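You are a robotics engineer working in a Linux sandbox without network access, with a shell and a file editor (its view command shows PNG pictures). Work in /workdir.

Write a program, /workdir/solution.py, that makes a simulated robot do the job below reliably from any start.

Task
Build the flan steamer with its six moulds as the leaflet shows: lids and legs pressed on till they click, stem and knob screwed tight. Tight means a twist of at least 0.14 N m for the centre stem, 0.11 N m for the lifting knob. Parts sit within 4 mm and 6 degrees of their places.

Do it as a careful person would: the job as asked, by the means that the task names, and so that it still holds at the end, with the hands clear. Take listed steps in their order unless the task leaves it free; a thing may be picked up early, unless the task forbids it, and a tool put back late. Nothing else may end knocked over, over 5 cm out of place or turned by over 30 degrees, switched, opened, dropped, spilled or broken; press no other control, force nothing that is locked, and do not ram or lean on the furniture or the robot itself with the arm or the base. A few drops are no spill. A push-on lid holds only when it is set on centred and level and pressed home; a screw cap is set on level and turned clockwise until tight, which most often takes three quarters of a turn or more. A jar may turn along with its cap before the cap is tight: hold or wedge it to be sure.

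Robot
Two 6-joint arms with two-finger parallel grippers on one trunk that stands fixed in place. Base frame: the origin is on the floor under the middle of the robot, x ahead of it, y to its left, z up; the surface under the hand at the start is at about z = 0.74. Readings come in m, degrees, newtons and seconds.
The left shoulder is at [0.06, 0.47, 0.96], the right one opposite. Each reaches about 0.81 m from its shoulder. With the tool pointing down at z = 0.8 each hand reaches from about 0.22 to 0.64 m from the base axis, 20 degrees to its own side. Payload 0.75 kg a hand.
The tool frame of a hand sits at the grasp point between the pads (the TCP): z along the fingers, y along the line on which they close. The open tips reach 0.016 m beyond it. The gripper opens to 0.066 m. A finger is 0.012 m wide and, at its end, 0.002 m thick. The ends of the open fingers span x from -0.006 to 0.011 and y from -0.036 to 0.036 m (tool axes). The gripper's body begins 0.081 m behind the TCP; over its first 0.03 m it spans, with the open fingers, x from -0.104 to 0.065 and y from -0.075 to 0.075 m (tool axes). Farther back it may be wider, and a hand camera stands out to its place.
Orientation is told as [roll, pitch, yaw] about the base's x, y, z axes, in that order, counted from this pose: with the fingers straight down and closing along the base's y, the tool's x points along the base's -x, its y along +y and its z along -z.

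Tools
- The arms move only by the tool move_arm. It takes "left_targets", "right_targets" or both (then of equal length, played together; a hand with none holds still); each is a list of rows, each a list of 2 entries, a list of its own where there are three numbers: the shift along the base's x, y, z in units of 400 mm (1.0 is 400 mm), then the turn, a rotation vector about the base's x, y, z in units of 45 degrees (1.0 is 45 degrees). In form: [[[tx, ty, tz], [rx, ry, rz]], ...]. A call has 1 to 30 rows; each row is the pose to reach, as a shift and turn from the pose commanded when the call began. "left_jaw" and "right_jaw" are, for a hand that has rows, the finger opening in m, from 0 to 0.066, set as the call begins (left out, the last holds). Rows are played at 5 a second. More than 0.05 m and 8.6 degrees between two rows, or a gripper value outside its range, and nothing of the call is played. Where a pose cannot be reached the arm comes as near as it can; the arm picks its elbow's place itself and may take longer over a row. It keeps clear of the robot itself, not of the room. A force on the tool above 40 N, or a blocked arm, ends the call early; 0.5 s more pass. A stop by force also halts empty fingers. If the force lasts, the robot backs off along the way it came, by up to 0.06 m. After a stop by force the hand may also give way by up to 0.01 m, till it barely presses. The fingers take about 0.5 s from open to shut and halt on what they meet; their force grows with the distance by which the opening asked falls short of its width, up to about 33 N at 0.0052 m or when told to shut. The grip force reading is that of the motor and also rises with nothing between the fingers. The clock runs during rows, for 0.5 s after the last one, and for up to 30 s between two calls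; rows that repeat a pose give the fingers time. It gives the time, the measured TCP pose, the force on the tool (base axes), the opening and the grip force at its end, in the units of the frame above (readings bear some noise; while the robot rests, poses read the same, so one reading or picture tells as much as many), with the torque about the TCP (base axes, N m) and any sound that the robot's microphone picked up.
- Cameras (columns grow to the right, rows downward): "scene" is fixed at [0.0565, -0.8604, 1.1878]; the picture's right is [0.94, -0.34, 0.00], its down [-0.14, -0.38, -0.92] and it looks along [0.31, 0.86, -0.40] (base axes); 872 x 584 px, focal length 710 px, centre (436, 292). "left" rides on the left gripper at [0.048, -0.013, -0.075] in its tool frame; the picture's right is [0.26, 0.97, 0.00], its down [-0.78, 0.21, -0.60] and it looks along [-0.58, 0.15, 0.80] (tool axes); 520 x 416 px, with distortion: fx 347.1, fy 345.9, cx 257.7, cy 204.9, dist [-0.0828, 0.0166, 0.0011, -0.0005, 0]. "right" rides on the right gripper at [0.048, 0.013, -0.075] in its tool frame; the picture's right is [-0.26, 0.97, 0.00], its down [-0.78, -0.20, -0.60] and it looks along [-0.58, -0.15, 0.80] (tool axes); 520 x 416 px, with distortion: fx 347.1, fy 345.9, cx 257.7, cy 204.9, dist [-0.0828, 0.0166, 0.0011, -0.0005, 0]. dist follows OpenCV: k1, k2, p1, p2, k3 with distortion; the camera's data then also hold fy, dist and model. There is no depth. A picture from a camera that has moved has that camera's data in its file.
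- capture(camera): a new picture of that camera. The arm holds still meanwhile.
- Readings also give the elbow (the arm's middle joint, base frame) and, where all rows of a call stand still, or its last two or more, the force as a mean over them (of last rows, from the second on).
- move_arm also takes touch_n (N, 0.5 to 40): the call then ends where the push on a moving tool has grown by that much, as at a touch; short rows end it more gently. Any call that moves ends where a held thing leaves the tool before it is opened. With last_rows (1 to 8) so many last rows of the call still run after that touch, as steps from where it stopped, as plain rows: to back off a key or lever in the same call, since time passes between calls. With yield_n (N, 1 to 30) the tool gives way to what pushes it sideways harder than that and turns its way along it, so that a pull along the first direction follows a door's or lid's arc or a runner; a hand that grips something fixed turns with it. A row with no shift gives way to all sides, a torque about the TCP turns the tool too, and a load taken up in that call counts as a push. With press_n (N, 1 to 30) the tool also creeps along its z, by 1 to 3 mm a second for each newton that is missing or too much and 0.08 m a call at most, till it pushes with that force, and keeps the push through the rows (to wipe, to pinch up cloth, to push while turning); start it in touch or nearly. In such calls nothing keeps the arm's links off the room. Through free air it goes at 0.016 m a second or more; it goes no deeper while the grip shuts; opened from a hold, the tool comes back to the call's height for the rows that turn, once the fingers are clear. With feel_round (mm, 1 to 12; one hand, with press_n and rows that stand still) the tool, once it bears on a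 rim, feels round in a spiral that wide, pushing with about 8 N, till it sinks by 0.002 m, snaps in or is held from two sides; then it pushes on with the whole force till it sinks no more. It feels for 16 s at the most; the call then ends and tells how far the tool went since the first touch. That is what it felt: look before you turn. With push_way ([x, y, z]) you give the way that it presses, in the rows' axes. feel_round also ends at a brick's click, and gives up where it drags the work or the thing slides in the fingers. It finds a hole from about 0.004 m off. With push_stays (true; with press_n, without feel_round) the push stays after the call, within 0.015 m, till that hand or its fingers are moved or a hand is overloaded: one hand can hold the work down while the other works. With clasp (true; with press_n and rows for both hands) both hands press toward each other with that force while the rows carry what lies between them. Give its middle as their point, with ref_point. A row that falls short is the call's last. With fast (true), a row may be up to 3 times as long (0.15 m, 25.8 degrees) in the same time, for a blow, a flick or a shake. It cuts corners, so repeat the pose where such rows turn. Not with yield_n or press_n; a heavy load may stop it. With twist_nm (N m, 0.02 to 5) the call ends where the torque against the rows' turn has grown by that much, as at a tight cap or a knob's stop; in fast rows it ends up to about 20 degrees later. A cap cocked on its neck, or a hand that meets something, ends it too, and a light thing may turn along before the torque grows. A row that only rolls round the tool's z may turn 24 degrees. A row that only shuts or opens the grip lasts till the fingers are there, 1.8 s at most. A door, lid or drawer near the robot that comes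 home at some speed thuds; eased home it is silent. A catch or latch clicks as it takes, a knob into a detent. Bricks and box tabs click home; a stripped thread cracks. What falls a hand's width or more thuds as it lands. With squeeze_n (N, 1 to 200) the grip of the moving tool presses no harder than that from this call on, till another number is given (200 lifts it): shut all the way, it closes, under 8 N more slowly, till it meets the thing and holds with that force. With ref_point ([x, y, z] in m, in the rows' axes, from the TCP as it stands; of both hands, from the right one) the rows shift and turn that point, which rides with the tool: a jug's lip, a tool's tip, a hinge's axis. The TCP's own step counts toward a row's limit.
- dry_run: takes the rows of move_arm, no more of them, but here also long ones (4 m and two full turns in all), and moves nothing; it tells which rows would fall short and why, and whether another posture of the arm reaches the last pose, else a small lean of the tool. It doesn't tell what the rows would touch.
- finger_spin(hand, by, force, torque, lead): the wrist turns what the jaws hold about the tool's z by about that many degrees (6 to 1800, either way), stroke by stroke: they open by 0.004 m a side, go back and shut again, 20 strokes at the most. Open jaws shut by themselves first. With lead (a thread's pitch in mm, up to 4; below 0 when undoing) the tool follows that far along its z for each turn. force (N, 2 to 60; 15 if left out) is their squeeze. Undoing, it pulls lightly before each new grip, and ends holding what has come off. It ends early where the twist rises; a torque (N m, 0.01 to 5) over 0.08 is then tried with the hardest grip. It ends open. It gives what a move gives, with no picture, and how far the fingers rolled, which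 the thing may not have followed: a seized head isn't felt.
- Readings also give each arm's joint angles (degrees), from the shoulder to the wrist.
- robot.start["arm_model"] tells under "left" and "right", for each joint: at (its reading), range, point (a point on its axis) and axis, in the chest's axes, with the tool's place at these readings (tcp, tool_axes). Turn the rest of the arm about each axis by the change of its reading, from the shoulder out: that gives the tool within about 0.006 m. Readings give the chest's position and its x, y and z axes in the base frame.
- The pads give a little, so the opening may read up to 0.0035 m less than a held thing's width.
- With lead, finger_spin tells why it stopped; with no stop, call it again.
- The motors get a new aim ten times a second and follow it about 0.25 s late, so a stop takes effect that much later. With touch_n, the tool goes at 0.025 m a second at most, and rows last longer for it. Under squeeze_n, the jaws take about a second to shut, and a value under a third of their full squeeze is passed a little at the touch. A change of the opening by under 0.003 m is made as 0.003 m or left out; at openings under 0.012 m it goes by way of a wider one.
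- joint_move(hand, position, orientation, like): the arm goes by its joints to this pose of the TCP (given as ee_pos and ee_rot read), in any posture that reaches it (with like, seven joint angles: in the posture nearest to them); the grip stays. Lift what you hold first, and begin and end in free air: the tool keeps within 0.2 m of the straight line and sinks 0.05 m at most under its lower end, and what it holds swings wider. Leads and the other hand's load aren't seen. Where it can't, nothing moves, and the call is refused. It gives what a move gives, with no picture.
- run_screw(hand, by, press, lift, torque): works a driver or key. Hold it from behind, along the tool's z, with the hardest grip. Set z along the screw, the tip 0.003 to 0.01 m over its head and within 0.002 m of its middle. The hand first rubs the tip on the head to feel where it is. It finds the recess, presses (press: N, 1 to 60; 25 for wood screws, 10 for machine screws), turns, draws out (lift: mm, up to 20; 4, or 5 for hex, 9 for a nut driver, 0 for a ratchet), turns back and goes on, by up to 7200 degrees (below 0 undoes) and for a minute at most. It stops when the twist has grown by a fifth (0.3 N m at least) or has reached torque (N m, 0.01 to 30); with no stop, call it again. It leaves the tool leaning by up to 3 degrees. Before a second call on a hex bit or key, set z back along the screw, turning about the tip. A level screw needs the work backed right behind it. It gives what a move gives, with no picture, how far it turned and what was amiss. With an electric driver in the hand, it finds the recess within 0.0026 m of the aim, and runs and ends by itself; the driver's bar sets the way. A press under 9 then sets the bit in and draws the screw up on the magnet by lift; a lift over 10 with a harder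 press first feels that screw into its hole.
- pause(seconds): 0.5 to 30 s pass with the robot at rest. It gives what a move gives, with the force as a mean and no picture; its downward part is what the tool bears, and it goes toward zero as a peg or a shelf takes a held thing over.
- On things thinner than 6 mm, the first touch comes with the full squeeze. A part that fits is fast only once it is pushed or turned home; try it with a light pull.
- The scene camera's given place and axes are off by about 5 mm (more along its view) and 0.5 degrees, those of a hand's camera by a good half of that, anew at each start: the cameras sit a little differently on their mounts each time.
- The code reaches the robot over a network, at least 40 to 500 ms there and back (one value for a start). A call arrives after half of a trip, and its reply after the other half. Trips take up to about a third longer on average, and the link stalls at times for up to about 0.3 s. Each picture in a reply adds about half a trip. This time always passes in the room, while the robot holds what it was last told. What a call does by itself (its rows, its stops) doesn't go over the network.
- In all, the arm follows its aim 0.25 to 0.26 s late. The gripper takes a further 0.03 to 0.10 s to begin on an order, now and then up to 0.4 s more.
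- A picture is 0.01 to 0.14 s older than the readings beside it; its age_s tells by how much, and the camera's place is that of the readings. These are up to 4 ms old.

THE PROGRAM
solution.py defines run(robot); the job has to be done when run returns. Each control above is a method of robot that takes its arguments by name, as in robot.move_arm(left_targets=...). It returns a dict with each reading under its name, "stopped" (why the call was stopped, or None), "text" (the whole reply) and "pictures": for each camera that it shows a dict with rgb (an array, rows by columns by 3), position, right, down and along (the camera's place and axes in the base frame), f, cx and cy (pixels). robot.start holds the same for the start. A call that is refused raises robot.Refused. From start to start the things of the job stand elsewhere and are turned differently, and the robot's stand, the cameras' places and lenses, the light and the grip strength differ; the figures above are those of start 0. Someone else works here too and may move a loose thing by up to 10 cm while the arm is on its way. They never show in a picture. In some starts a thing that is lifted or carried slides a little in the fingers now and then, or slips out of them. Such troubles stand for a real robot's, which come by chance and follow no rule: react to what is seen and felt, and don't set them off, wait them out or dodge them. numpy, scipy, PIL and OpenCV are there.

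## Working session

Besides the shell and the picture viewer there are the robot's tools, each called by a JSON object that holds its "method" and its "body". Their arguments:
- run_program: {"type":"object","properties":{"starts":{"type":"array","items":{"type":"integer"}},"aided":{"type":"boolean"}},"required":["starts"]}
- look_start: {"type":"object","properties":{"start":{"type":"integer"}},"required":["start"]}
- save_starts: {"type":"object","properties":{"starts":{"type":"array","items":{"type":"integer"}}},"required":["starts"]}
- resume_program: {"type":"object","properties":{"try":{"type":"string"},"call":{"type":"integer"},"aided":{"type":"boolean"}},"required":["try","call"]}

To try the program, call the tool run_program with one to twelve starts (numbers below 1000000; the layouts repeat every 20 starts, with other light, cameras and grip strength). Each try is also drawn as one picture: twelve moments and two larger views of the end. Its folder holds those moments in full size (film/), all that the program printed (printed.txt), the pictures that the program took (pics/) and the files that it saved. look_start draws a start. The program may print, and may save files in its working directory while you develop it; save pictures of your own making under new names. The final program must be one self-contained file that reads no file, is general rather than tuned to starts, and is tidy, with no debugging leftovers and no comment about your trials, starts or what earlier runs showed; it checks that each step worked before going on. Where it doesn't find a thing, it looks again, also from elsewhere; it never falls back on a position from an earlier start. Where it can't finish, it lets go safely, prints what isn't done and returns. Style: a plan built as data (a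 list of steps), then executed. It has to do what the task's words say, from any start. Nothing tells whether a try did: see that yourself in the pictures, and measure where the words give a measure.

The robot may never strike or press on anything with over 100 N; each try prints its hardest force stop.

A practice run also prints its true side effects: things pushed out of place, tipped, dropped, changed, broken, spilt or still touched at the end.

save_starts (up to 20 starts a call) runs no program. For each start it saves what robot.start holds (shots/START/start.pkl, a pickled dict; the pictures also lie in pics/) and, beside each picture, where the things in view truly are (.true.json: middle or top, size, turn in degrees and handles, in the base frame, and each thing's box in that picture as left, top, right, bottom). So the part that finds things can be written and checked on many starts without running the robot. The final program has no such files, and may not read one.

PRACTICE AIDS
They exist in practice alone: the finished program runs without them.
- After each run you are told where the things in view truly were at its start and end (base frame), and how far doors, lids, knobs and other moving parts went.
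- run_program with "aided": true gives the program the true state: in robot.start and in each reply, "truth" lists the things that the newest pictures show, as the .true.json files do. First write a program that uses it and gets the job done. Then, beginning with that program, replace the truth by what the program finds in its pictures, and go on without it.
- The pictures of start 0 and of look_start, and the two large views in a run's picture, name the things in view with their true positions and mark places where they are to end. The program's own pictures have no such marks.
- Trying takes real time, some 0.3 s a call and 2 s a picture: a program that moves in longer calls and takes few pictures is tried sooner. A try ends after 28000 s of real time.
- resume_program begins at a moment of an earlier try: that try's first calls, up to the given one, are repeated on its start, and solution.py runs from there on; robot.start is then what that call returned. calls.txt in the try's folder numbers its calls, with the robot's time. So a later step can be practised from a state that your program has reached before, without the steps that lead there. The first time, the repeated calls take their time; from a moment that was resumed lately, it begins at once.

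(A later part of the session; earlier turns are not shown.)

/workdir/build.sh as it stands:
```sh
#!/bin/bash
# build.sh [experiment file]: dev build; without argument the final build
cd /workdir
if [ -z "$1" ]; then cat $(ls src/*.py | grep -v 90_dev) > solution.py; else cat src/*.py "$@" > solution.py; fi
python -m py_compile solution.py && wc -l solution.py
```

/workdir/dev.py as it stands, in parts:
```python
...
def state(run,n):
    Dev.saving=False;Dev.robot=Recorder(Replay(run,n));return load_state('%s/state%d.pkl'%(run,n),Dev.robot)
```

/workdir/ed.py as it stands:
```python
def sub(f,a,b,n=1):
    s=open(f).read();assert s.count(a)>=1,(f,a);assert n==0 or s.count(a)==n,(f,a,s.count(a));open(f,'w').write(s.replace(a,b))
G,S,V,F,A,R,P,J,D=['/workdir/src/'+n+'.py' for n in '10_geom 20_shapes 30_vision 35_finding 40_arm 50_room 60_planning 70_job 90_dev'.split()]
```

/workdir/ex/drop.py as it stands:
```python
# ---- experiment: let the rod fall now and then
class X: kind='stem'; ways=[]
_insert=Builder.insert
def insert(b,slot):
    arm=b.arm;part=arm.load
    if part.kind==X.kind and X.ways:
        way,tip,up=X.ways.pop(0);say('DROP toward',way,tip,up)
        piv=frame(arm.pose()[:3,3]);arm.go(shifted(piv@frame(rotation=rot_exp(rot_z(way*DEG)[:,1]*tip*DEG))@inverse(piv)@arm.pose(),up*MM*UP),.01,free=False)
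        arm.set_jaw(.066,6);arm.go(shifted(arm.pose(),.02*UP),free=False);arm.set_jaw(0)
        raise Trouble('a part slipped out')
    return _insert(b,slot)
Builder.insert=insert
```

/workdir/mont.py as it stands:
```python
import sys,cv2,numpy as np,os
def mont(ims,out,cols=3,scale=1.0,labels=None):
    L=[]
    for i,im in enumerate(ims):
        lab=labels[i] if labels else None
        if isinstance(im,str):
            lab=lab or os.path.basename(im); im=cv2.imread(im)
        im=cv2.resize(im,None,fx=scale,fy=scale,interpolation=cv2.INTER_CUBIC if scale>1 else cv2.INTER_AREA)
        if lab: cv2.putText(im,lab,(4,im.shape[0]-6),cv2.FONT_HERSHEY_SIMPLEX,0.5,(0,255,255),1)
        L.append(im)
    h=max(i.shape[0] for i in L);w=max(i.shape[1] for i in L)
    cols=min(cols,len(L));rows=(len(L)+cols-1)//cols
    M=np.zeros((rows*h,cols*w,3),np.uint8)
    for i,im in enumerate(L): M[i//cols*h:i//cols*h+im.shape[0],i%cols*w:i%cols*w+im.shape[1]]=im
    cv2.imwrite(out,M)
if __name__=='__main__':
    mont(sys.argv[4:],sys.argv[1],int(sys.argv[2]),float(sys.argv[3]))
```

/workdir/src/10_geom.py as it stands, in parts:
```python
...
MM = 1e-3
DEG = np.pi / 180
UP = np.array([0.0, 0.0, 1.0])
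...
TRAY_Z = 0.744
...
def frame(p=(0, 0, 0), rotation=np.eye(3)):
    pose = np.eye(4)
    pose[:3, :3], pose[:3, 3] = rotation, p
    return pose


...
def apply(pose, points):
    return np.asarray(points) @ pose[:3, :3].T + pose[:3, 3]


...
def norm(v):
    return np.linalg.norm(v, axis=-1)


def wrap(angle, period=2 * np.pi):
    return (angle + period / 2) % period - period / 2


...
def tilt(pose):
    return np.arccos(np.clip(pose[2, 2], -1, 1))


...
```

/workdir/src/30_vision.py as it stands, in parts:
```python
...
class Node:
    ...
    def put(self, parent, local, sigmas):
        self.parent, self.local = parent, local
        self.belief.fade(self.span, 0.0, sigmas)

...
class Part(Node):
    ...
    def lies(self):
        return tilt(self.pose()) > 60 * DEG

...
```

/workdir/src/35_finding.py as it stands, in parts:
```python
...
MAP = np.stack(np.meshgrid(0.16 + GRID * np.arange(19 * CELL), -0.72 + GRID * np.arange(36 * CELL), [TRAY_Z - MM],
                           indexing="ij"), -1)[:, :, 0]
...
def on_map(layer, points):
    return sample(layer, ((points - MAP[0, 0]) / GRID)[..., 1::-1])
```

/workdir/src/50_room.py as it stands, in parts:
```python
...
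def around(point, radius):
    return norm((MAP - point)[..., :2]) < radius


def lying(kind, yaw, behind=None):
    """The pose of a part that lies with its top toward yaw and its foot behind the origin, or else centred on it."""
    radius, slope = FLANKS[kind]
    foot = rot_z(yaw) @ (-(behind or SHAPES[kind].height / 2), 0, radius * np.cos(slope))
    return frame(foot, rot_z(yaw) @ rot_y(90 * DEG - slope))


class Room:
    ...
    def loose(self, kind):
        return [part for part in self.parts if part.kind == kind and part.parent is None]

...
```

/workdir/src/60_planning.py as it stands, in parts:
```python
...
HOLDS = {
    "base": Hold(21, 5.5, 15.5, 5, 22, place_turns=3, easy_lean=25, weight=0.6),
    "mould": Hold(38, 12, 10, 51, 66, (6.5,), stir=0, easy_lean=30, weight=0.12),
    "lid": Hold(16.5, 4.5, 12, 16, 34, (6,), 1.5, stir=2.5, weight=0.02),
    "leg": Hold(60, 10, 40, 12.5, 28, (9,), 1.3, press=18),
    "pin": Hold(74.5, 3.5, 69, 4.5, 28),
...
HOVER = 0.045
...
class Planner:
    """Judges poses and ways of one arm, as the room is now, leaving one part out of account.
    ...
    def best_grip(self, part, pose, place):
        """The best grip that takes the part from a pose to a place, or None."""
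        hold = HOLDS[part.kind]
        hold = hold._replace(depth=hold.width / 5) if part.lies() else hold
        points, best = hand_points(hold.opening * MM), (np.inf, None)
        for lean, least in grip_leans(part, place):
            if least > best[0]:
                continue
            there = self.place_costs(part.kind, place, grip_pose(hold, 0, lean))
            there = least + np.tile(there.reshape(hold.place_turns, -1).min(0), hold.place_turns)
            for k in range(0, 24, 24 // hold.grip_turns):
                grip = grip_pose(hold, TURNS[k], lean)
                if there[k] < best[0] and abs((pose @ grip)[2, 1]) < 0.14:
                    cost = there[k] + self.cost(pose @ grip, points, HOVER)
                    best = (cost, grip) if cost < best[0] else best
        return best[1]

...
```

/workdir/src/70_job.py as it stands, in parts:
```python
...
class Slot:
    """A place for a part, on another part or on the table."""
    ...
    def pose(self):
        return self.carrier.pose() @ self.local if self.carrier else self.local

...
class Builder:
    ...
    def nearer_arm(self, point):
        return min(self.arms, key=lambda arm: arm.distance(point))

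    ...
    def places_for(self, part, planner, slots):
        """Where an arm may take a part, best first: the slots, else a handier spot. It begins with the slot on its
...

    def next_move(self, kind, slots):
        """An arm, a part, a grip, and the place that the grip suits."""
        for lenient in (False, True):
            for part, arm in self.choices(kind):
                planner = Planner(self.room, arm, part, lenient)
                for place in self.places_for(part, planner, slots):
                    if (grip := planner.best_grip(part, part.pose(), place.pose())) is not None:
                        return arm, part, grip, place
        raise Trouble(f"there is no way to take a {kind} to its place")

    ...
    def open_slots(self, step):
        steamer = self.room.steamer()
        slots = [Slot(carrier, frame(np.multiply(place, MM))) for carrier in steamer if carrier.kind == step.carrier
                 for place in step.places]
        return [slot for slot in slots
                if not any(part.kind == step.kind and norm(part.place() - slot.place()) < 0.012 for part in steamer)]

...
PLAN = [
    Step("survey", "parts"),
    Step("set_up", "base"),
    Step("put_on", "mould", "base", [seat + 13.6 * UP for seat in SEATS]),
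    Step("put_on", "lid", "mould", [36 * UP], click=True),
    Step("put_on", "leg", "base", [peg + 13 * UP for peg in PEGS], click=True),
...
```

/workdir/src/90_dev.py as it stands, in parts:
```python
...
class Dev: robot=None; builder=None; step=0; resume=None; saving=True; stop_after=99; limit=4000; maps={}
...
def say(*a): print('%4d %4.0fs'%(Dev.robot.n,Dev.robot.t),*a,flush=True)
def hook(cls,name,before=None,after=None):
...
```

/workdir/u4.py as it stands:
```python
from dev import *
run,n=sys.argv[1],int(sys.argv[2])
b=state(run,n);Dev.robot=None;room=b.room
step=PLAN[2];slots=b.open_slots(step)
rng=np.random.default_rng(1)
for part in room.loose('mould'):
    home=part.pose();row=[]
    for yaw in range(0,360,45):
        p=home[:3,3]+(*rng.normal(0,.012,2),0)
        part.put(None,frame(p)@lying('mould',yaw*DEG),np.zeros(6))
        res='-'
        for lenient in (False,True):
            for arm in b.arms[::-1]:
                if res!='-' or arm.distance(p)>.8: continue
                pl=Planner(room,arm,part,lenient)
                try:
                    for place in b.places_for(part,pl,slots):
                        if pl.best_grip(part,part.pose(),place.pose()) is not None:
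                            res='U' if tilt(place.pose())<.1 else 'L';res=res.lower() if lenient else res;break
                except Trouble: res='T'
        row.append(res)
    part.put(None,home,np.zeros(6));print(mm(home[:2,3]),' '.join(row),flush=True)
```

{"method": "resume_program", "body": {"try": "053_start128", "call": 58}}

```text
start 128: the program ran to its end; ended at 435 s after 152 calls; force stops 0; side effects: none; picture: runs/062_start128/film.png
truly, at the start (base frame, m): steamer base middle [0.516, 0.094, 0.753], turned -86.0 degrees; pudding mould middle [0.598, 0.426, 0.765], turned -160.0 degrees; pudding mould middle [0.663, 0.334, 0.761], turned 100.0 degrees; pudding mould middle [0.604, 0.248, 0.765], turned -19.0 degrees; pudding mould middle [0.512, 0.358, 0.765], turned 37.0 degrees; pudding mould middle [0.43, 0.518, 0.761], turned -91.0 degrees; pudding mould middle [0.449, 0.227, 0.765], turned 11.0 degrees; steamer shelf middle [0.54, -0.155, 0.756], turned -90.0 degrees; mould lid middle [0.373, 0.437, 0.755], turned -90.0 degrees; mould lid middle [0.414, 0.355, 0.755], turned 12.0 degrees; mould lid middle [0.373, 0.253, 0.755], turned -90.0 degrees; mould lid middle [0.373, -0.113, 0.755], turned -90.0 degrees; mould lid middle [0.373, -0.205, 0.755], turned -90.0 degrees; mould lid middle [0.369, -0.383, 0.751], turned 103.0 degrees; shelf leg middle [0.595, -0.273, 0.782], turned -90.0 degrees; shelf leg middle [0.56, -0.317, 0.782], turned -90.0 degrees
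truly, at the end (base frame, m): steamer base middle [0.364, 0.029, 0.753], turned -90.0 degrees; pudding mould middle [0.598, 0.426, 0.765], turned -160.0 degrees; pudding mould middle [0.663, 0.334, 0.761], turned 100.0 degrees; pudding mould middle [0.604, 0.248, 0.765], turned -19.0 degrees; pudding mould middle [0.313, 0.029, 0.774], turned -9.0 degrees; pudding mould middle [0.39, -0.016, 0.774], turned -87.0 degrees; pudding mould middle [0.391, 0.074, 0.774], turned -150.0 degrees; steamer shelf middle [0.54, -0.155, 0.756], turned -90.0 degrees; mould lid middle [0.373, 0.437, 0.755], turned -90.0 degrees; mould lid middle [0.414, 0.355, 0.755], turned 12.0 degrees; mould lid middle [0.373, 0.253, 0.755], turned -90.0 degrees; mould lid middle [0.373, -0.113, 0.755], turned -90.0 degrees; mould lid middle [0.373, -0.205, 0.755], turned -90.0 degrees; mould lid middle [0.369, -0.383, 0.751], turned 103.0 degrees; shelf leg middle [0.595, -0.273, 0.782], turned -90.0 degrees; shelf leg middle [0.56, -0.317, 0.782], turned -90.0 degrees
put_on mould: a part slipped out
put_on mould: a part slipped out
put_on mould: a part slipped out
Traceback (most recent call last):
<run_path>.Trouble: dev stop
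```

```bash
cd /workdir; grep  "trouble\|DROP\|take\|set_down\|slipped\|seated\|put_on" runs/062_start128/log.txt | cut -c1-150 | head -40
```

```text
  58    0s ===== put_on mould cpu 0
  58    0s DROP toward 90 8 [429.  518.3 740. ]
  58    0s take mould left [429.  518.3 740. ] yaw 0 lean -16 
put_on mould: a part slipped out
  79  178s take mould left [428.4 506.3 760.4] yaw -91 lean 34 LIES 89 tilt 82 grip 48
  86  207s  set_down [480. 454. 744.] tilt 0
  94  222s take mould left [482.2 455.2 744.2] yaw -0 lean 4 
 116  255s   seated [ 0.1 -0.4 -0.4]
 116  255s DROP toward -120 8 [450.1 228.2 744.1]
 116  255s take mould left [450.1 228.2 744.1] yaw -30 lean -16 
put_on mould: a part slipped out
 132  286s DROP toward 20 8 [463.  259.9 744. ]
 132  286s take mould left [463.  259.9 744. ] yaw -60 lean -36 
put_on mould: a part slipped out
 151  326s take mould left [451.8 248.8 763.9] yaw -159 lean 28 LIES 21 tilt 82 grip 54
 159  353s  set_down [480. 454. 744.] tilt 0
 167  368s take mould left [482.1 455.6 744.2] yaw -0 lean -0 
 190  402s   seated [-0.3  0.1 -0.2]
 190  402s take mould left [513.4 359.4 743.8] yaw -15 lean 0 
 209  430s   seated [-0.3  0.2 -0.3]
 209  430s ===== put_on lid cpu 47
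```

```bash
cd /workdir; cat > ex/r.py <<'E'
Dev.resume='/workdir/runs/053_start130/state297.pkl'; Dev.stop_after=6; Dev.limit=3000
X.ways=[(0,20,15),(110,20,15),(-100,20,15)]
E
./build.sh ex/drop.py ex/r.py
```

```text
2081 solution.py
```

{"method": "resume_program", "body": {"try": "053_start130", "call": 297}}

```text
start 130: the program ran to its end; ended at 853 s after 101 calls; force stops 0; side effects: none; picture: runs/063_start130/film.png
truly, at the start (base frame, m): steamer base middle [0.432, -0.038, 0.753], turned -114.0 degrees; pudding mould middle [0.589, 0.33, 0.761], turned 114.0 degrees; pudding mould middle [0.473, 0.275, 0.765], turned -145.0 degrees; pudding mould middle [0.475, 0.126, 0.765], turned -165.0 degrees; pudding mould middle [0.398, 0.426, 0.761], turned -121.0 degrees; pudding mould middle [0.376, 0.275, 0.765], turned -157.0 degrees; pudding mould middle [0.356, 0.146, 0.765], turned 134.0 degrees; steamer shelf middle [0.439, -0.255, 0.756], turned -90.0 degrees; mould lid middle [0.265, 0.266, 0.755], turned -121.0 degrees; mould lid middle [0.296, 0.425, 0.751], turned -166.0 degrees; mould lid middle [0.273, 0.153, 0.755], turned -90.0 degrees; mould lid middle [0.273, -0.213, 0.755], turned -90.0 degrees; mould lid middle [0.273, -0.305, 0.755], turned -90.0 degrees; mould lid middle [0.288, -0.481, 0.751], turned -95.0 degrees; shelf leg middle [0.495, -0.373, 0.782], turned -90.0 degrees; shelf leg middle [0.46, -0.417, 0.782], turned -90.0 degrees
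truly, at the end (base frame, m): steamer base middle [0.3, -0.018, 0.753], turned -90.0 degrees; pudding mould middle [0.589, 0.33, 0.761], turned 114.0 degrees; pudding mould middle [0.473, 0.275, 0.765], turned -145.0 degrees; pudding mould middle [0.475, 0.126, 0.765], turned -165.0 degrees; pudding mould middle [0.327, -0.063, 0.774], turned -176.0 degrees; pudding mould middle [0.249, -0.018, 0.774], turned 178.0 degrees; pudding mould middle [0.327, 0.027, 0.774], turned 111.0 degrees; steamer shelf middle [0.301, -0.018, 0.833], turned -90.0 degrees; mould lid middle [0.265, 0.266, 0.755], turned -121.0 degrees; mould lid middle [0.327, 0.027, 0.8], turned -166.0 degrees; mould lid middle [0.273, 0.153, 0.755], turned -90.0 degrees; mould lid middle [0.265, -0.216, 0.755], turned -89.0 degrees; mould lid middle [0.249, -0.018, 0.8], turned -60.0 degrees; mould lid middle [0.327, -0.063, 0.8], turned 42.0 degrees; shelf leg middle [0.267, -0.077, 0.792], turned -45.0 degrees; shelf leg middle [0.369, -0.018, 0.792], turned -32.0 degrees
put_on stem: a part slipped out
put_on stem: a part slipped out
put_on stem: there is no way to take a stem to its place
put_on stem: there is no way to take a stem to its place
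...14
put_on stem: there is no way to take a stem to its place
Traceback (most recent call last):
<run_path>.DeadEnd: 12 attempts failed
```

```bash
cd /workdir; grep  "trouble\|DROP\|take \|set_down\|slipped\|seated\|put_on\|SEARCH" runs/063_start130/log.txt | cut -c1-150 | head -22; ls runs/063_start130/*.pkl | xargs -n1 basename | tr '\n' ' '; python mont.py tmp/a.png 3 0.9 $(ls runs/063_start130/pics/*.png | sort -t/ -k4 -n | tail -3)
```

```text
 297    0s ===== put_on stem cpu 1
 297    0s take stem right [ 371.9 -418.4  743.9] yaw 15 lean 0 
 304  563s DROP toward 0 20 15
put_on stem: a part slipped out
 310  573s SEARCH stem [ 329.  -419.3  812.4]
 317  589s take stem right [ 333.1 -408.2  755.7] yaw 11 lean 0 LIES 11 tilt 90 grip 90
 325  632s  set_down [ 465.4 -226.   755.8] tilt 90
 332  646s take stem right [ 465.8 -225.1  755.6] yaw 74 lean 15 LIES -106 tilt 90 grip 75
 339  661s  set_down [ 420. -254.  744.] tilt 0
 347  677s take stem right [ 421.7 -255.7  744.1] yaw 30 lean 0 
 353  690s DROP toward 110 20 15
put_on stem: a part slipped out
 359  700s SEARCH stem [ 435.3 -293.7  812. ]
put_on stem: there is no way to take a stem to its place
put_on stem: there is no way to take a stem to its place
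put_on stem: there is no way to take a stem to its place
put_on stem: there is no way to take a stem to its place
put_on stem: there is no way to take a stem to its place
put_on stem: there is no way to take a stem to its place
put_on stem: there is no way to take a stem to its place
put_on stem: there is no way to take a stem to its place
put_on stem: there is no way to take a stem to its place
maps.pkl rec.pkl state297.pkl state317.pkl state366.pkl state368.pkl state370.pkl state372.pkl state374.pkl state376.pkl state378.pkl state380.pkl state386.pkl state392.pkl 
```

View /workdir/tmp/a.png

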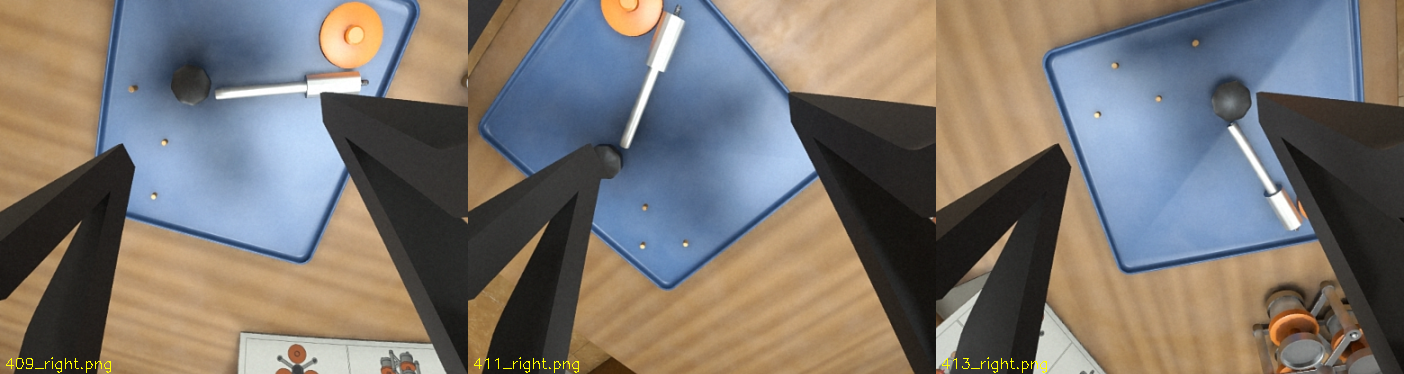

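```bash
cd /workdir; python - <<'E'
from ed import *
sub(J,'''    def next_move(self, kind, slots):
        """An arm, a part, a grip, and the place that the grip suits."""
        for lenient in (False, True):
            for part, arm in self.choices(kind):
                planner = Planner(self.room, arm, part, lenient)
                for place in self.places_for(part, planner, slots):
''','''    def in_the_way(self, part):
        """Loose parts close to where the fingers take a part, nearest first, each with an arm to take it."""
        grasp = apply(part.pose(), HOLDS[part.kind].height * MM * UP)
        gaps = {other: norm((other.place() - grasp)[:2]) - other.shape.radius
                for kind in ("mould", "lid", "leg", "knob") for other in self.room.loose(kind) if other is not part}
        return [(other, self.nearer_arm(other.place())) for other in sorted(gaps, key=gaps.get) if gaps[other] < 0.05]

    def next_move(self, kind, slots):
        """An arm, a part, a grip, and the place that the grip suits.
        If no part of the kind can be taken, the move clears away what hems one in."""
        choices = self.choices(kind)
        neighbours = self.in_the_way(choices[0][0])
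        for pairs, goals, lenient in ((choices, slots, False), (choices, slots, True), (neighbours, [], True)):
            for part, arm in pairs:
                planner = Planner(self.room, arm, part, lenient)
                for place in self.places_for(part, planner, goals):
''')
sub(P,'''                if there[k] < best[0] and abs((pose @ grip)[2, 1]) < 0.14:
                    cost = there[k] + self.cost(pose @ grip, points, HOVER)
''','''                slant = abs((pose @ grip)[2, 1])
                if there[k] < best[0] and slant * hold.opening < 0.6 * hold.width:
                    cost = there[k] + 30 * slant ** 2 + self.cost(pose @ grip, points, HOVER)
''')
E
cat > u5.py <<'E'
from dev import *
run,n=sys.argv[1],int(sys.argv[2])
b=state(run,n);Dev.robot=None;room=b.room
slots=b.open_slots(PLAN[6]);part=room.loose('stem')[0];home=part.place()
rng=np.random.default_rng(2);gy=np.gradient(cv2.GaussianBlur(room.in_tray,(0,0),2))
row=[]
for k in range(24):
    rim=k%2==0
    ok=(np.abs(room.in_tray-.016)<.001 if rim else room.in_tray>.03)&around(home,.17)&(room.gaps(part)>.012)
    i,j=np.argwhere(ok)[rng.integers(ok.sum())]
    yaw=np.arctan2(gy[1][i,j],gy[0][i,j])+rng.choice([-1,1])*np.pi/2 if rim else rng.uniform(0,6.28)
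    part.put(None,frame((*MAP[i,j,:2],TRAY_Z))@lying('stem',yaw,.124),np.zeros(6))
    try:
        arm,p,grip,place=b.next_move('stem',slots)
        res=p.kind if p is not part else ('U' if tilt(place.pose())<.1 else 'L')+'%.0f'%(np.arcsin(abs((p.pose()@grip)[2,1]))/DEG)
    except Trouble: res='-(%d,%d,%d)'%(*(MAP[i,j,:2]/MM),wrap(yaw)/DEG)
    row.append(res)
print('rim ',*row[::2]);print('free',*row[1::2])
E
python u5.py runs/053_start130 297 > tmp/o.txt & python u5.py runs/053_start124 328; wait; cat tmp/o.txt; python u4.py runs/053_start118 62
```

```text
rim  U0 U15 U0 U15 U0 U15 U0 U15 U15 L15 U0 U0
free U0 U0 L0 U0 U0 U0 U0 U0 U0 U0 U0 U15
rim  U15 U15 U15 U15 L15 U15 L15 U15 U15 L15 U0 U15
free U0 L0 L0 U0 U0 U0 U0 U0 U0 U0 U0 U15
[505.7 351.1] L U U U L U U U
[517.9 247. ] L U U U U U U -
[605.1 259.8] - - - - - - - -
[587.7 454. ] L U U U U U U U
[486.5 467.8] L U U U L U U U
[778.1 371.6] - - - U U - - -
```

```bash
cd /workdir; cat > ex/rim.py <<'E'
# ---- experiment: lay the stem along the tray's rim first
class Y: n=2
_pf=Builder.places_for
def places_for(b,part,planner,slots):
    room=b.room
    if part.kind=='stem' and part.lies() and Y.n:
        rng=np.random.default_rng(Y.n);gy=np.gradient(cv2.GaussianBlur(room.in_tray,(0,0),2))
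        ok=np.argwhere((np.abs(room.in_tray-.0165)<.001)&around(part.place(),.25)&(room.gaps(part)>.06))
        for i,j in ok[rng.integers(len(ok),size=12)]:
            yaw=np.arctan2(gy[1][i,j],gy[0][i,j])+rng.choice([-1,1])*np.pi/2
            pose=frame((*MAP[i,j,:2],TRAY_Z))@lying('stem',yaw,.124)
            if on_map(room.in_tray,pose[:3,3])>.013 and on_map(room.gaps(part),pose[:3,3])>.02: yield Slot(None,pose)
    else: yield from _pf(b,part,planner,slots)
Builder.places_for=places_for
def _sd(r,b,spot):
    if tilt(spot)>1 and Y.n: Y.n-=1
hook(Builder,'set_down',after=_sd)
hook(Builder,'take',lambda b,part,grip:say('  slant %.0f rim %.1f'%(np.arcsin((part.pose()@grip)[2,1])/DEG,on_map(b.room.in_tray,apply(part.pose(),.124*UP))/MM)))
E
cat > ex/r.py <<'E'
Dev.resume='/workdir/runs/063_start130/state366.pkl'; Dev.stop_after=6; Dev.limit=3000
E
./build.sh ex/rim.py ex/r.py; sed -n '365,368p' runs/063_start130/calls.txt; head -2 runs/063_start130/calls.txt; wc -l runs/063_start130/calls.txt
```

```text
2097 solution.py
365 714.3 s move_arm
366 714.5 s capture
367 745.8 s move_arm
368 747.9 s move_arm
1 0.9 s joint_move
2 3.9 s move_arm
398 runs/063_start130/calls.txt
```

{"method": "resume_program", "body": {"try": "063_start130", "call": 366}}

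```text
start 130: the program ran to its end; ended at 849 s after 70 calls; force stops 0; side effects: none; picture: runs/064_start130/film.png
truly, at the start (base frame, m): steamer base middle [0.432, -0.038, 0.753], turned -114.0 degrees; pudding mould middle [0.589, 0.33, 0.761], turned 114.0 degrees; pudding mould middle [0.473, 0.275, 0.765], turned -145.0 degrees; pudding mould middle [0.475, 0.126, 0.765], turned -165.0 degrees; pudding mould middle [0.398, 0.426, 0.761], turned -121.0 degrees; pudding mould middle [0.376, 0.275, 0.765], turned -157.0 degrees; pudding mould middle [0.356, 0.146, 0.765], turned 134.0 degrees; steamer shelf middle [0.439, -0.255, 0.756], turned -90.0 degrees; mould lid middle [0.265, 0.266, 0.755], turned -121.0 degrees; mould lid middle [0.296, 0.425, 0.751], turned -166.0 degrees; mould lid middle [0.273, 0.153, 0.755], turned -90.0 degrees; mould lid middle [0.273, -0.213, 0.755], turned -90.0 degrees; mould lid middle [0.273, -0.305, 0.755], turned -90.0 degrees; mould lid middle [0.288, -0.481, 0.751], turned -95.0 degrees; shelf leg middle [0.495, -0.373, 0.782], turned -90.0 degrees; shelf leg middle [0.46, -0.417, 0.782], turned -90.0 degrees
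truly, at the end (base frame, m): steamer base middle [0.3, -0.018, 0.753], turned -90.0 degrees; pudding mould middle [0.589, 0.33, 0.761], turned 114.0 degrees; pudding mould middle [0.473, 0.275, 0.765], turned -145.0 degrees; pudding mould middle [0.475, 0.126, 0.765], turned -165.0 degrees; pudding mould middle [0.327, -0.063, 0.774], turned -176.0 degrees; pudding mould middle [0.249, -0.019, 0.774], turned 178.0 degrees; pudding mould middle [0.327, 0.027, 0.774], turned 111.0 degrees; steamer shelf middle [0.3, -0.019, 0.833], turned -90.0 degrees; mould lid middle [0.265, 0.266, 0.755], turned -121.0 degrees; mould lid middle [0.327, 0.027, 0.8], turned -166.0 degrees; mould lid middle [0.273, 0.153, 0.755], turned -90.0 degrees; mould lid middle [0.266, -0.216, 0.755], turned -89.0 degrees; mould lid middle [0.249, -0.019, 0.8], turned -60.0 degrees; mould lid middle [0.327, -0.063, 0.8], turned 42.0 degrees; shelf leg middle [0.267, -0.077, 0.792], turned -45.0 degrees; shelf leg middle [0.369, -0.018, 0.792], turned -32.0 degrees
Traceback (most recent call last):
<run_path>.Trouble: dev stop
```

```bash
cd /workdir; grep  "trouble\|DROP\|take \|set_down\|slipped\|seated\|put_on\|SEARCH\|slant\|closed\|  in " runs/064_start130/log.txt | cut -c1-150 | head -32
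```

```text
 366    0s ===== put_on stem cpu 0
 366    0s   slant -15 rim 52.7
 366    0s take stem right [ 353.  -331.1  755.7] yaw -70 lean -0 LIES 110 tilt 90 grip 90
 372  727s   closed 22.3
 373  729s  set_down [ 518.  -196.   755.8] tilt 90
 381  745s   slant -15 rim 15.6
 381  745s take stem right [ 518.9 -195.2  756.1] yaw 90 lean -0 LIES -90 tilt 90 grip 90
 386  752s   closed 22.3
 387  754s  set_down [ 518.  -284.   755.8] tilt 90
 394  765s   slant -15 rim 16.0
 394  765s take stem right [ 518.7 -283.3  755.6] yaw 90 lean 24 LIES -90 tilt 90 grip 66
 400  775s   closed 22.6
 401  777s  set_down [ 444. -300.  744.] tilt 0
 409  793s   slant 0 rim 89.6
 409  793s take stem right [ 444.3 -300.2  744.1] yaw 15 lean -0 
 415  805s   closed 22.6
 431  839s   in [ 0.2 -0.8  3.6] tilt 0.2 push 7.5
 435  844s   seated [ 0.1 -0.2  0.3]
```

```bash
cd /workdir; cat > ex/r.py <<'E'
Dev.resume='/workdir/runs/063_start130/state366.pkl'; Dev.stop_after=6; Dev.limit=3000
_bg=Planner.best_grip
Planner.best_grip=lambda s,part,*a: None if part.kind=='stem' and part.lies() and Dev.builder.in_the_way(part) else _bg(s,part,*a)
E
./build.sh ex/r.py
```

```text
2081 solution.py
```

{"method": "resume_program", "body": {"try": "063_start130", "call": 366}}

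```text
start 130: the program ran to its end; ended at 1074 s after 125 calls; force stops 0; side effects: none; picture: runs/065_start130/film.png
truly, at the start (base frame, m): steamer base middle [0.432, -0.038, 0.753], turned -114.0 degrees; pudding mould middle [0.589, 0.33, 0.761], turned 114.0 degrees; pudding mould middle [0.473, 0.275, 0.765], turned -145.0 degrees; pudding mould middle [0.475, 0.126, 0.765], turned -165.0 degrees; pudding mould middle [0.398, 0.426, 0.761], turned -121.0 degrees; pudding mould middle [0.376, 0.275, 0.765], turned -157.0 degrees; pudding mould middle [0.356, 0.146, 0.765], turned 134.0 degrees; steamer shelf middle [0.439, -0.255, 0.756], turned -90.0 degrees; mould lid middle [0.265, 0.266, 0.755], turned -121.0 degrees; mould lid middle [0.296, 0.425, 0.751], turned -166.0 degrees; mould lid middle [0.273, 0.153, 0.755], turned -90.0 degrees; mould lid middle [0.273, -0.213, 0.755], turned -90.0 degrees; mould lid middle [0.273, -0.305, 0.755], turned -90.0 degrees; mould lid middle [0.288, -0.481, 0.751], turned -95.0 degrees; shelf leg middle [0.495, -0.373, 0.782], turned -90.0 degrees; shelf leg middle [0.46, -0.417, 0.782], turned -90.0 degrees
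truly, at the end (base frame, m): steamer base middle [0.3, -0.018, 0.753], turned -90.0 degrees; pudding mould middle [0.589, 0.33, 0.761], turned 114.0 degrees; pudding mould middle [0.473, 0.275, 0.765], turned -145.0 degrees; pudding mould middle [0.475, 0.126, 0.765], turned -165.0 degrees; pudding mould middle [0.327, -0.063, 0.774], turned -176.0 degrees; pudding mould middle [0.249, -0.018, 0.774], turned 178.0 degrees; pudding mould middle [0.327, 0.027, 0.774], turned 111.0 degrees; steamer shelf middle [0.3, -0.018, 0.833], turned -90.0 degrees; mould lid middle [0.265, 0.266, 0.755], turned -121.0 degrees; mould lid middle [0.327, 0.027, 0.8], turned -166.0 degrees; mould lid middle [0.273, 0.153, 0.755], turned -90.0 degrees; mould lid middle [0.455, -0.253, 0.755], turned -84.0 degrees; mould lid middle [0.249, -0.018, 0.8], turned -60.0 degrees; mould lid middle [0.327, -0.063, 0.8], turned 42.0 degrees; shelf leg middle [0.267, -0.077, 0.792], turned -45.0 degrees; shelf leg middle [0.369, -0.018, 0.792], turned -32.0 degrees
put_on stem: a stem is not where it was
put_on stem: a stem is not where it was
put_on stem: a stem is not where it was
put_on stem: a lid is not where it was
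Traceback (most recent call last):
<run_path>.Trouble: dev stop
```

```bash
cd /workdir; grep -v "settled\|sunk\|^  File\|^    [a-z]\|sight base" runs/065_start130/log.txt | cut -c1-130 | head -52
```

```text
 366    0s ===== put_on stem cpu 0
 366    0s take lid right [ 270.8 -214.   744.1] yaw 15 lean -0 
 369  721s    sight lid 1 s3.0 0.92 [ 263.1 -216.9  744.2]
 371  724s    sight lid 1 s0.7 0.83 [ 262.9 -217.2  744.2]
 372  725s   closed 15.9
 373  727s  set_down [ 434. -272.  744.] tilt 0
 375  730s    sight lid 1 s0.1 0.81 [ 2.   0.1 29.3]
 380  738s    sight lid 1 s3.0 0.82 [ 434.4 -271.9  744.1]
 380  738s take stem right [ 353.  -331.1  755.7] yaw -70 lean 24 LIES 110 tilt 90 grip 66
 383  746s    sight stem 1 s3.0 0.84 [ 354.  -330.9  755.6]
 383  746s    sight knob 1 s3.0 0.62 [ 350.7 -356.3  744.4]
 385  749s    sight stem 1 s0.7 0.79 [ 353.6 -330.5  755.1]
 386  751s   closed 22.9
 387  753s  set_down [ 338. -240.  744.] tilt 0
 389  759s    sight stem 1 s0.1 0.80 [-110.4   -0.7   63.6]
 394  767s    sight stem 1 s3.0 0.09 [ 337.  -241.8  744. ]
put_on stem: a stem is not where it was
 396  770s SEARCH stem [ 337.  -241.8  744. ]
 403  787s take stem right [ 306.7 -317.2  755.3] yaw 163 lean 14 LIES -17 tilt 89 grip 75
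 406  823s    sight stem 1 s3.0 0.29 [ 306.7 -317.2  755.3]
put_on stem: a stem is not where it was
 408  827s SEARCH stem [ 306.7 -317.2  755.3]
 415  845s take stem right [ 311.2 -305.2  755.8] yaw 156 lean 42 LIES -24 tilt 90 grip 48
 418  881s    sight stem 1 s3.0 0.38 [ 311.2 -305.2  755.8]
put_on stem: a stem is not where it was
 420  885s SEARCH stem [ 311.2 -305.2  755.8]
 427  903s take stem right [ 306.6 -318.6  755.7] yaw -16 lean -0 LIES -16 tilt 90 grip 90
 430  940s    sight stem 1 s3.0 0.86 [ 306.8 -317.1  756.2]
 432  943s    sight stem 1 s0.7 0.82 [ 306.8 -317.1  756.1]
 435  948s   closed 22.9
 436  950s  set_down [ 338.5 -163.   755.8] tilt 90
 438  954s    sight stem 1 s0.1 0.76 [127.2  -0.   13.4]
 443  961s    sight stem 1 s3.0 0.81 [ 334.1 -162.3  755.6]
 443  961s take stem right [ 334.1 -162.3  755.6] yaw 88 lean 15 LIES -92 tilt 90 grip 75
 446  971s    sight stem 1 s3.0 0.71 [ 334.1 -163.   756.2]
 448  974s    sight stem 1 s0.7 0.67 [ 334.2 -162.7  756.3]
 449  976s   closed 22.3
 450  977s  set_down [ 338. -240.  744.] tilt 0
 453  986s    sight stem 1 s0.1 0.77 [-118.1   -0.7   43.5]
 458  994s    sight stem 1 s3.0 0.88 [ 339.  -240.9  744. ]
 458  994s take stem right [ 339.  -240.9  744. ] yaw 45 lean -0 
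 460 1000s    sight stem 1 s3.0 0.85 [ 338.7 -241.9  744.1]
 460 1000s    sight lid 1 s3.0 0.06 [ 434.4 -271.9  744. ]
put_on stem: a lid is not where it was
 462 1004s SEARCH lid [ 434.4 -271.9  744. ]
 465 1008s take stem right [ 338.7 -241.9  744.1] yaw 45 lean 0 
 468 1012s    sight stem 1 s3.0 0.84 [ 338.6 -241.9  744.2]
 470 1015s    sight stem 1 s0.7 0.69 [ 338.3 -241.7  744.4]
 472 1018s   closed 22.9
 473 1019s  insert [299.7 -19.4 754. ] yaw 45 lean -0
 476 1024s    sight stem 1 s0.1 0.63 [  2.9  -0.5 129.2]
 478 1026s    sight stem 1 s0.1 0.67 [  3.   -0.5 129.2]
```

```bash
cd /workdir; ./build.sh; awk 'length>120' solution.py | wc -l; python -m pyflakes solution.py 2>&1 | head; grep -n "Dev\|pickle\|open(\|truth\|imwrite\|TODO" solution.py | head; head -22 solution.py; diff old/v59/solution.py solution.py | grep -c '^[<>]'; mkdir -p old/v66 && cp src/*.py solution.py old/v66/
```

```text
1965 solution.py
0
python3.13: No module named pyflakes
"""Builds the two-tier flan steamer with both arms.

The parts are found and followed by fitting their edges to the pictures. The same fit learns how
far the arms truly are from their readings. The job itself is the list PLAN at the end.
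"""
import contextlib
import functools
import itertools
from typing import NamedTuple

import cv2
import numpy as np
from scipy.spatial.transform import Rotation

MM = 1e-3
DEG = np.pi / 180
UP = np.array([0.0, 0.0, 1.0])
TABLE_Z = 0.74
TRAY_Z = 0.744


# ---------------------------------------------------------------- frames
63
```

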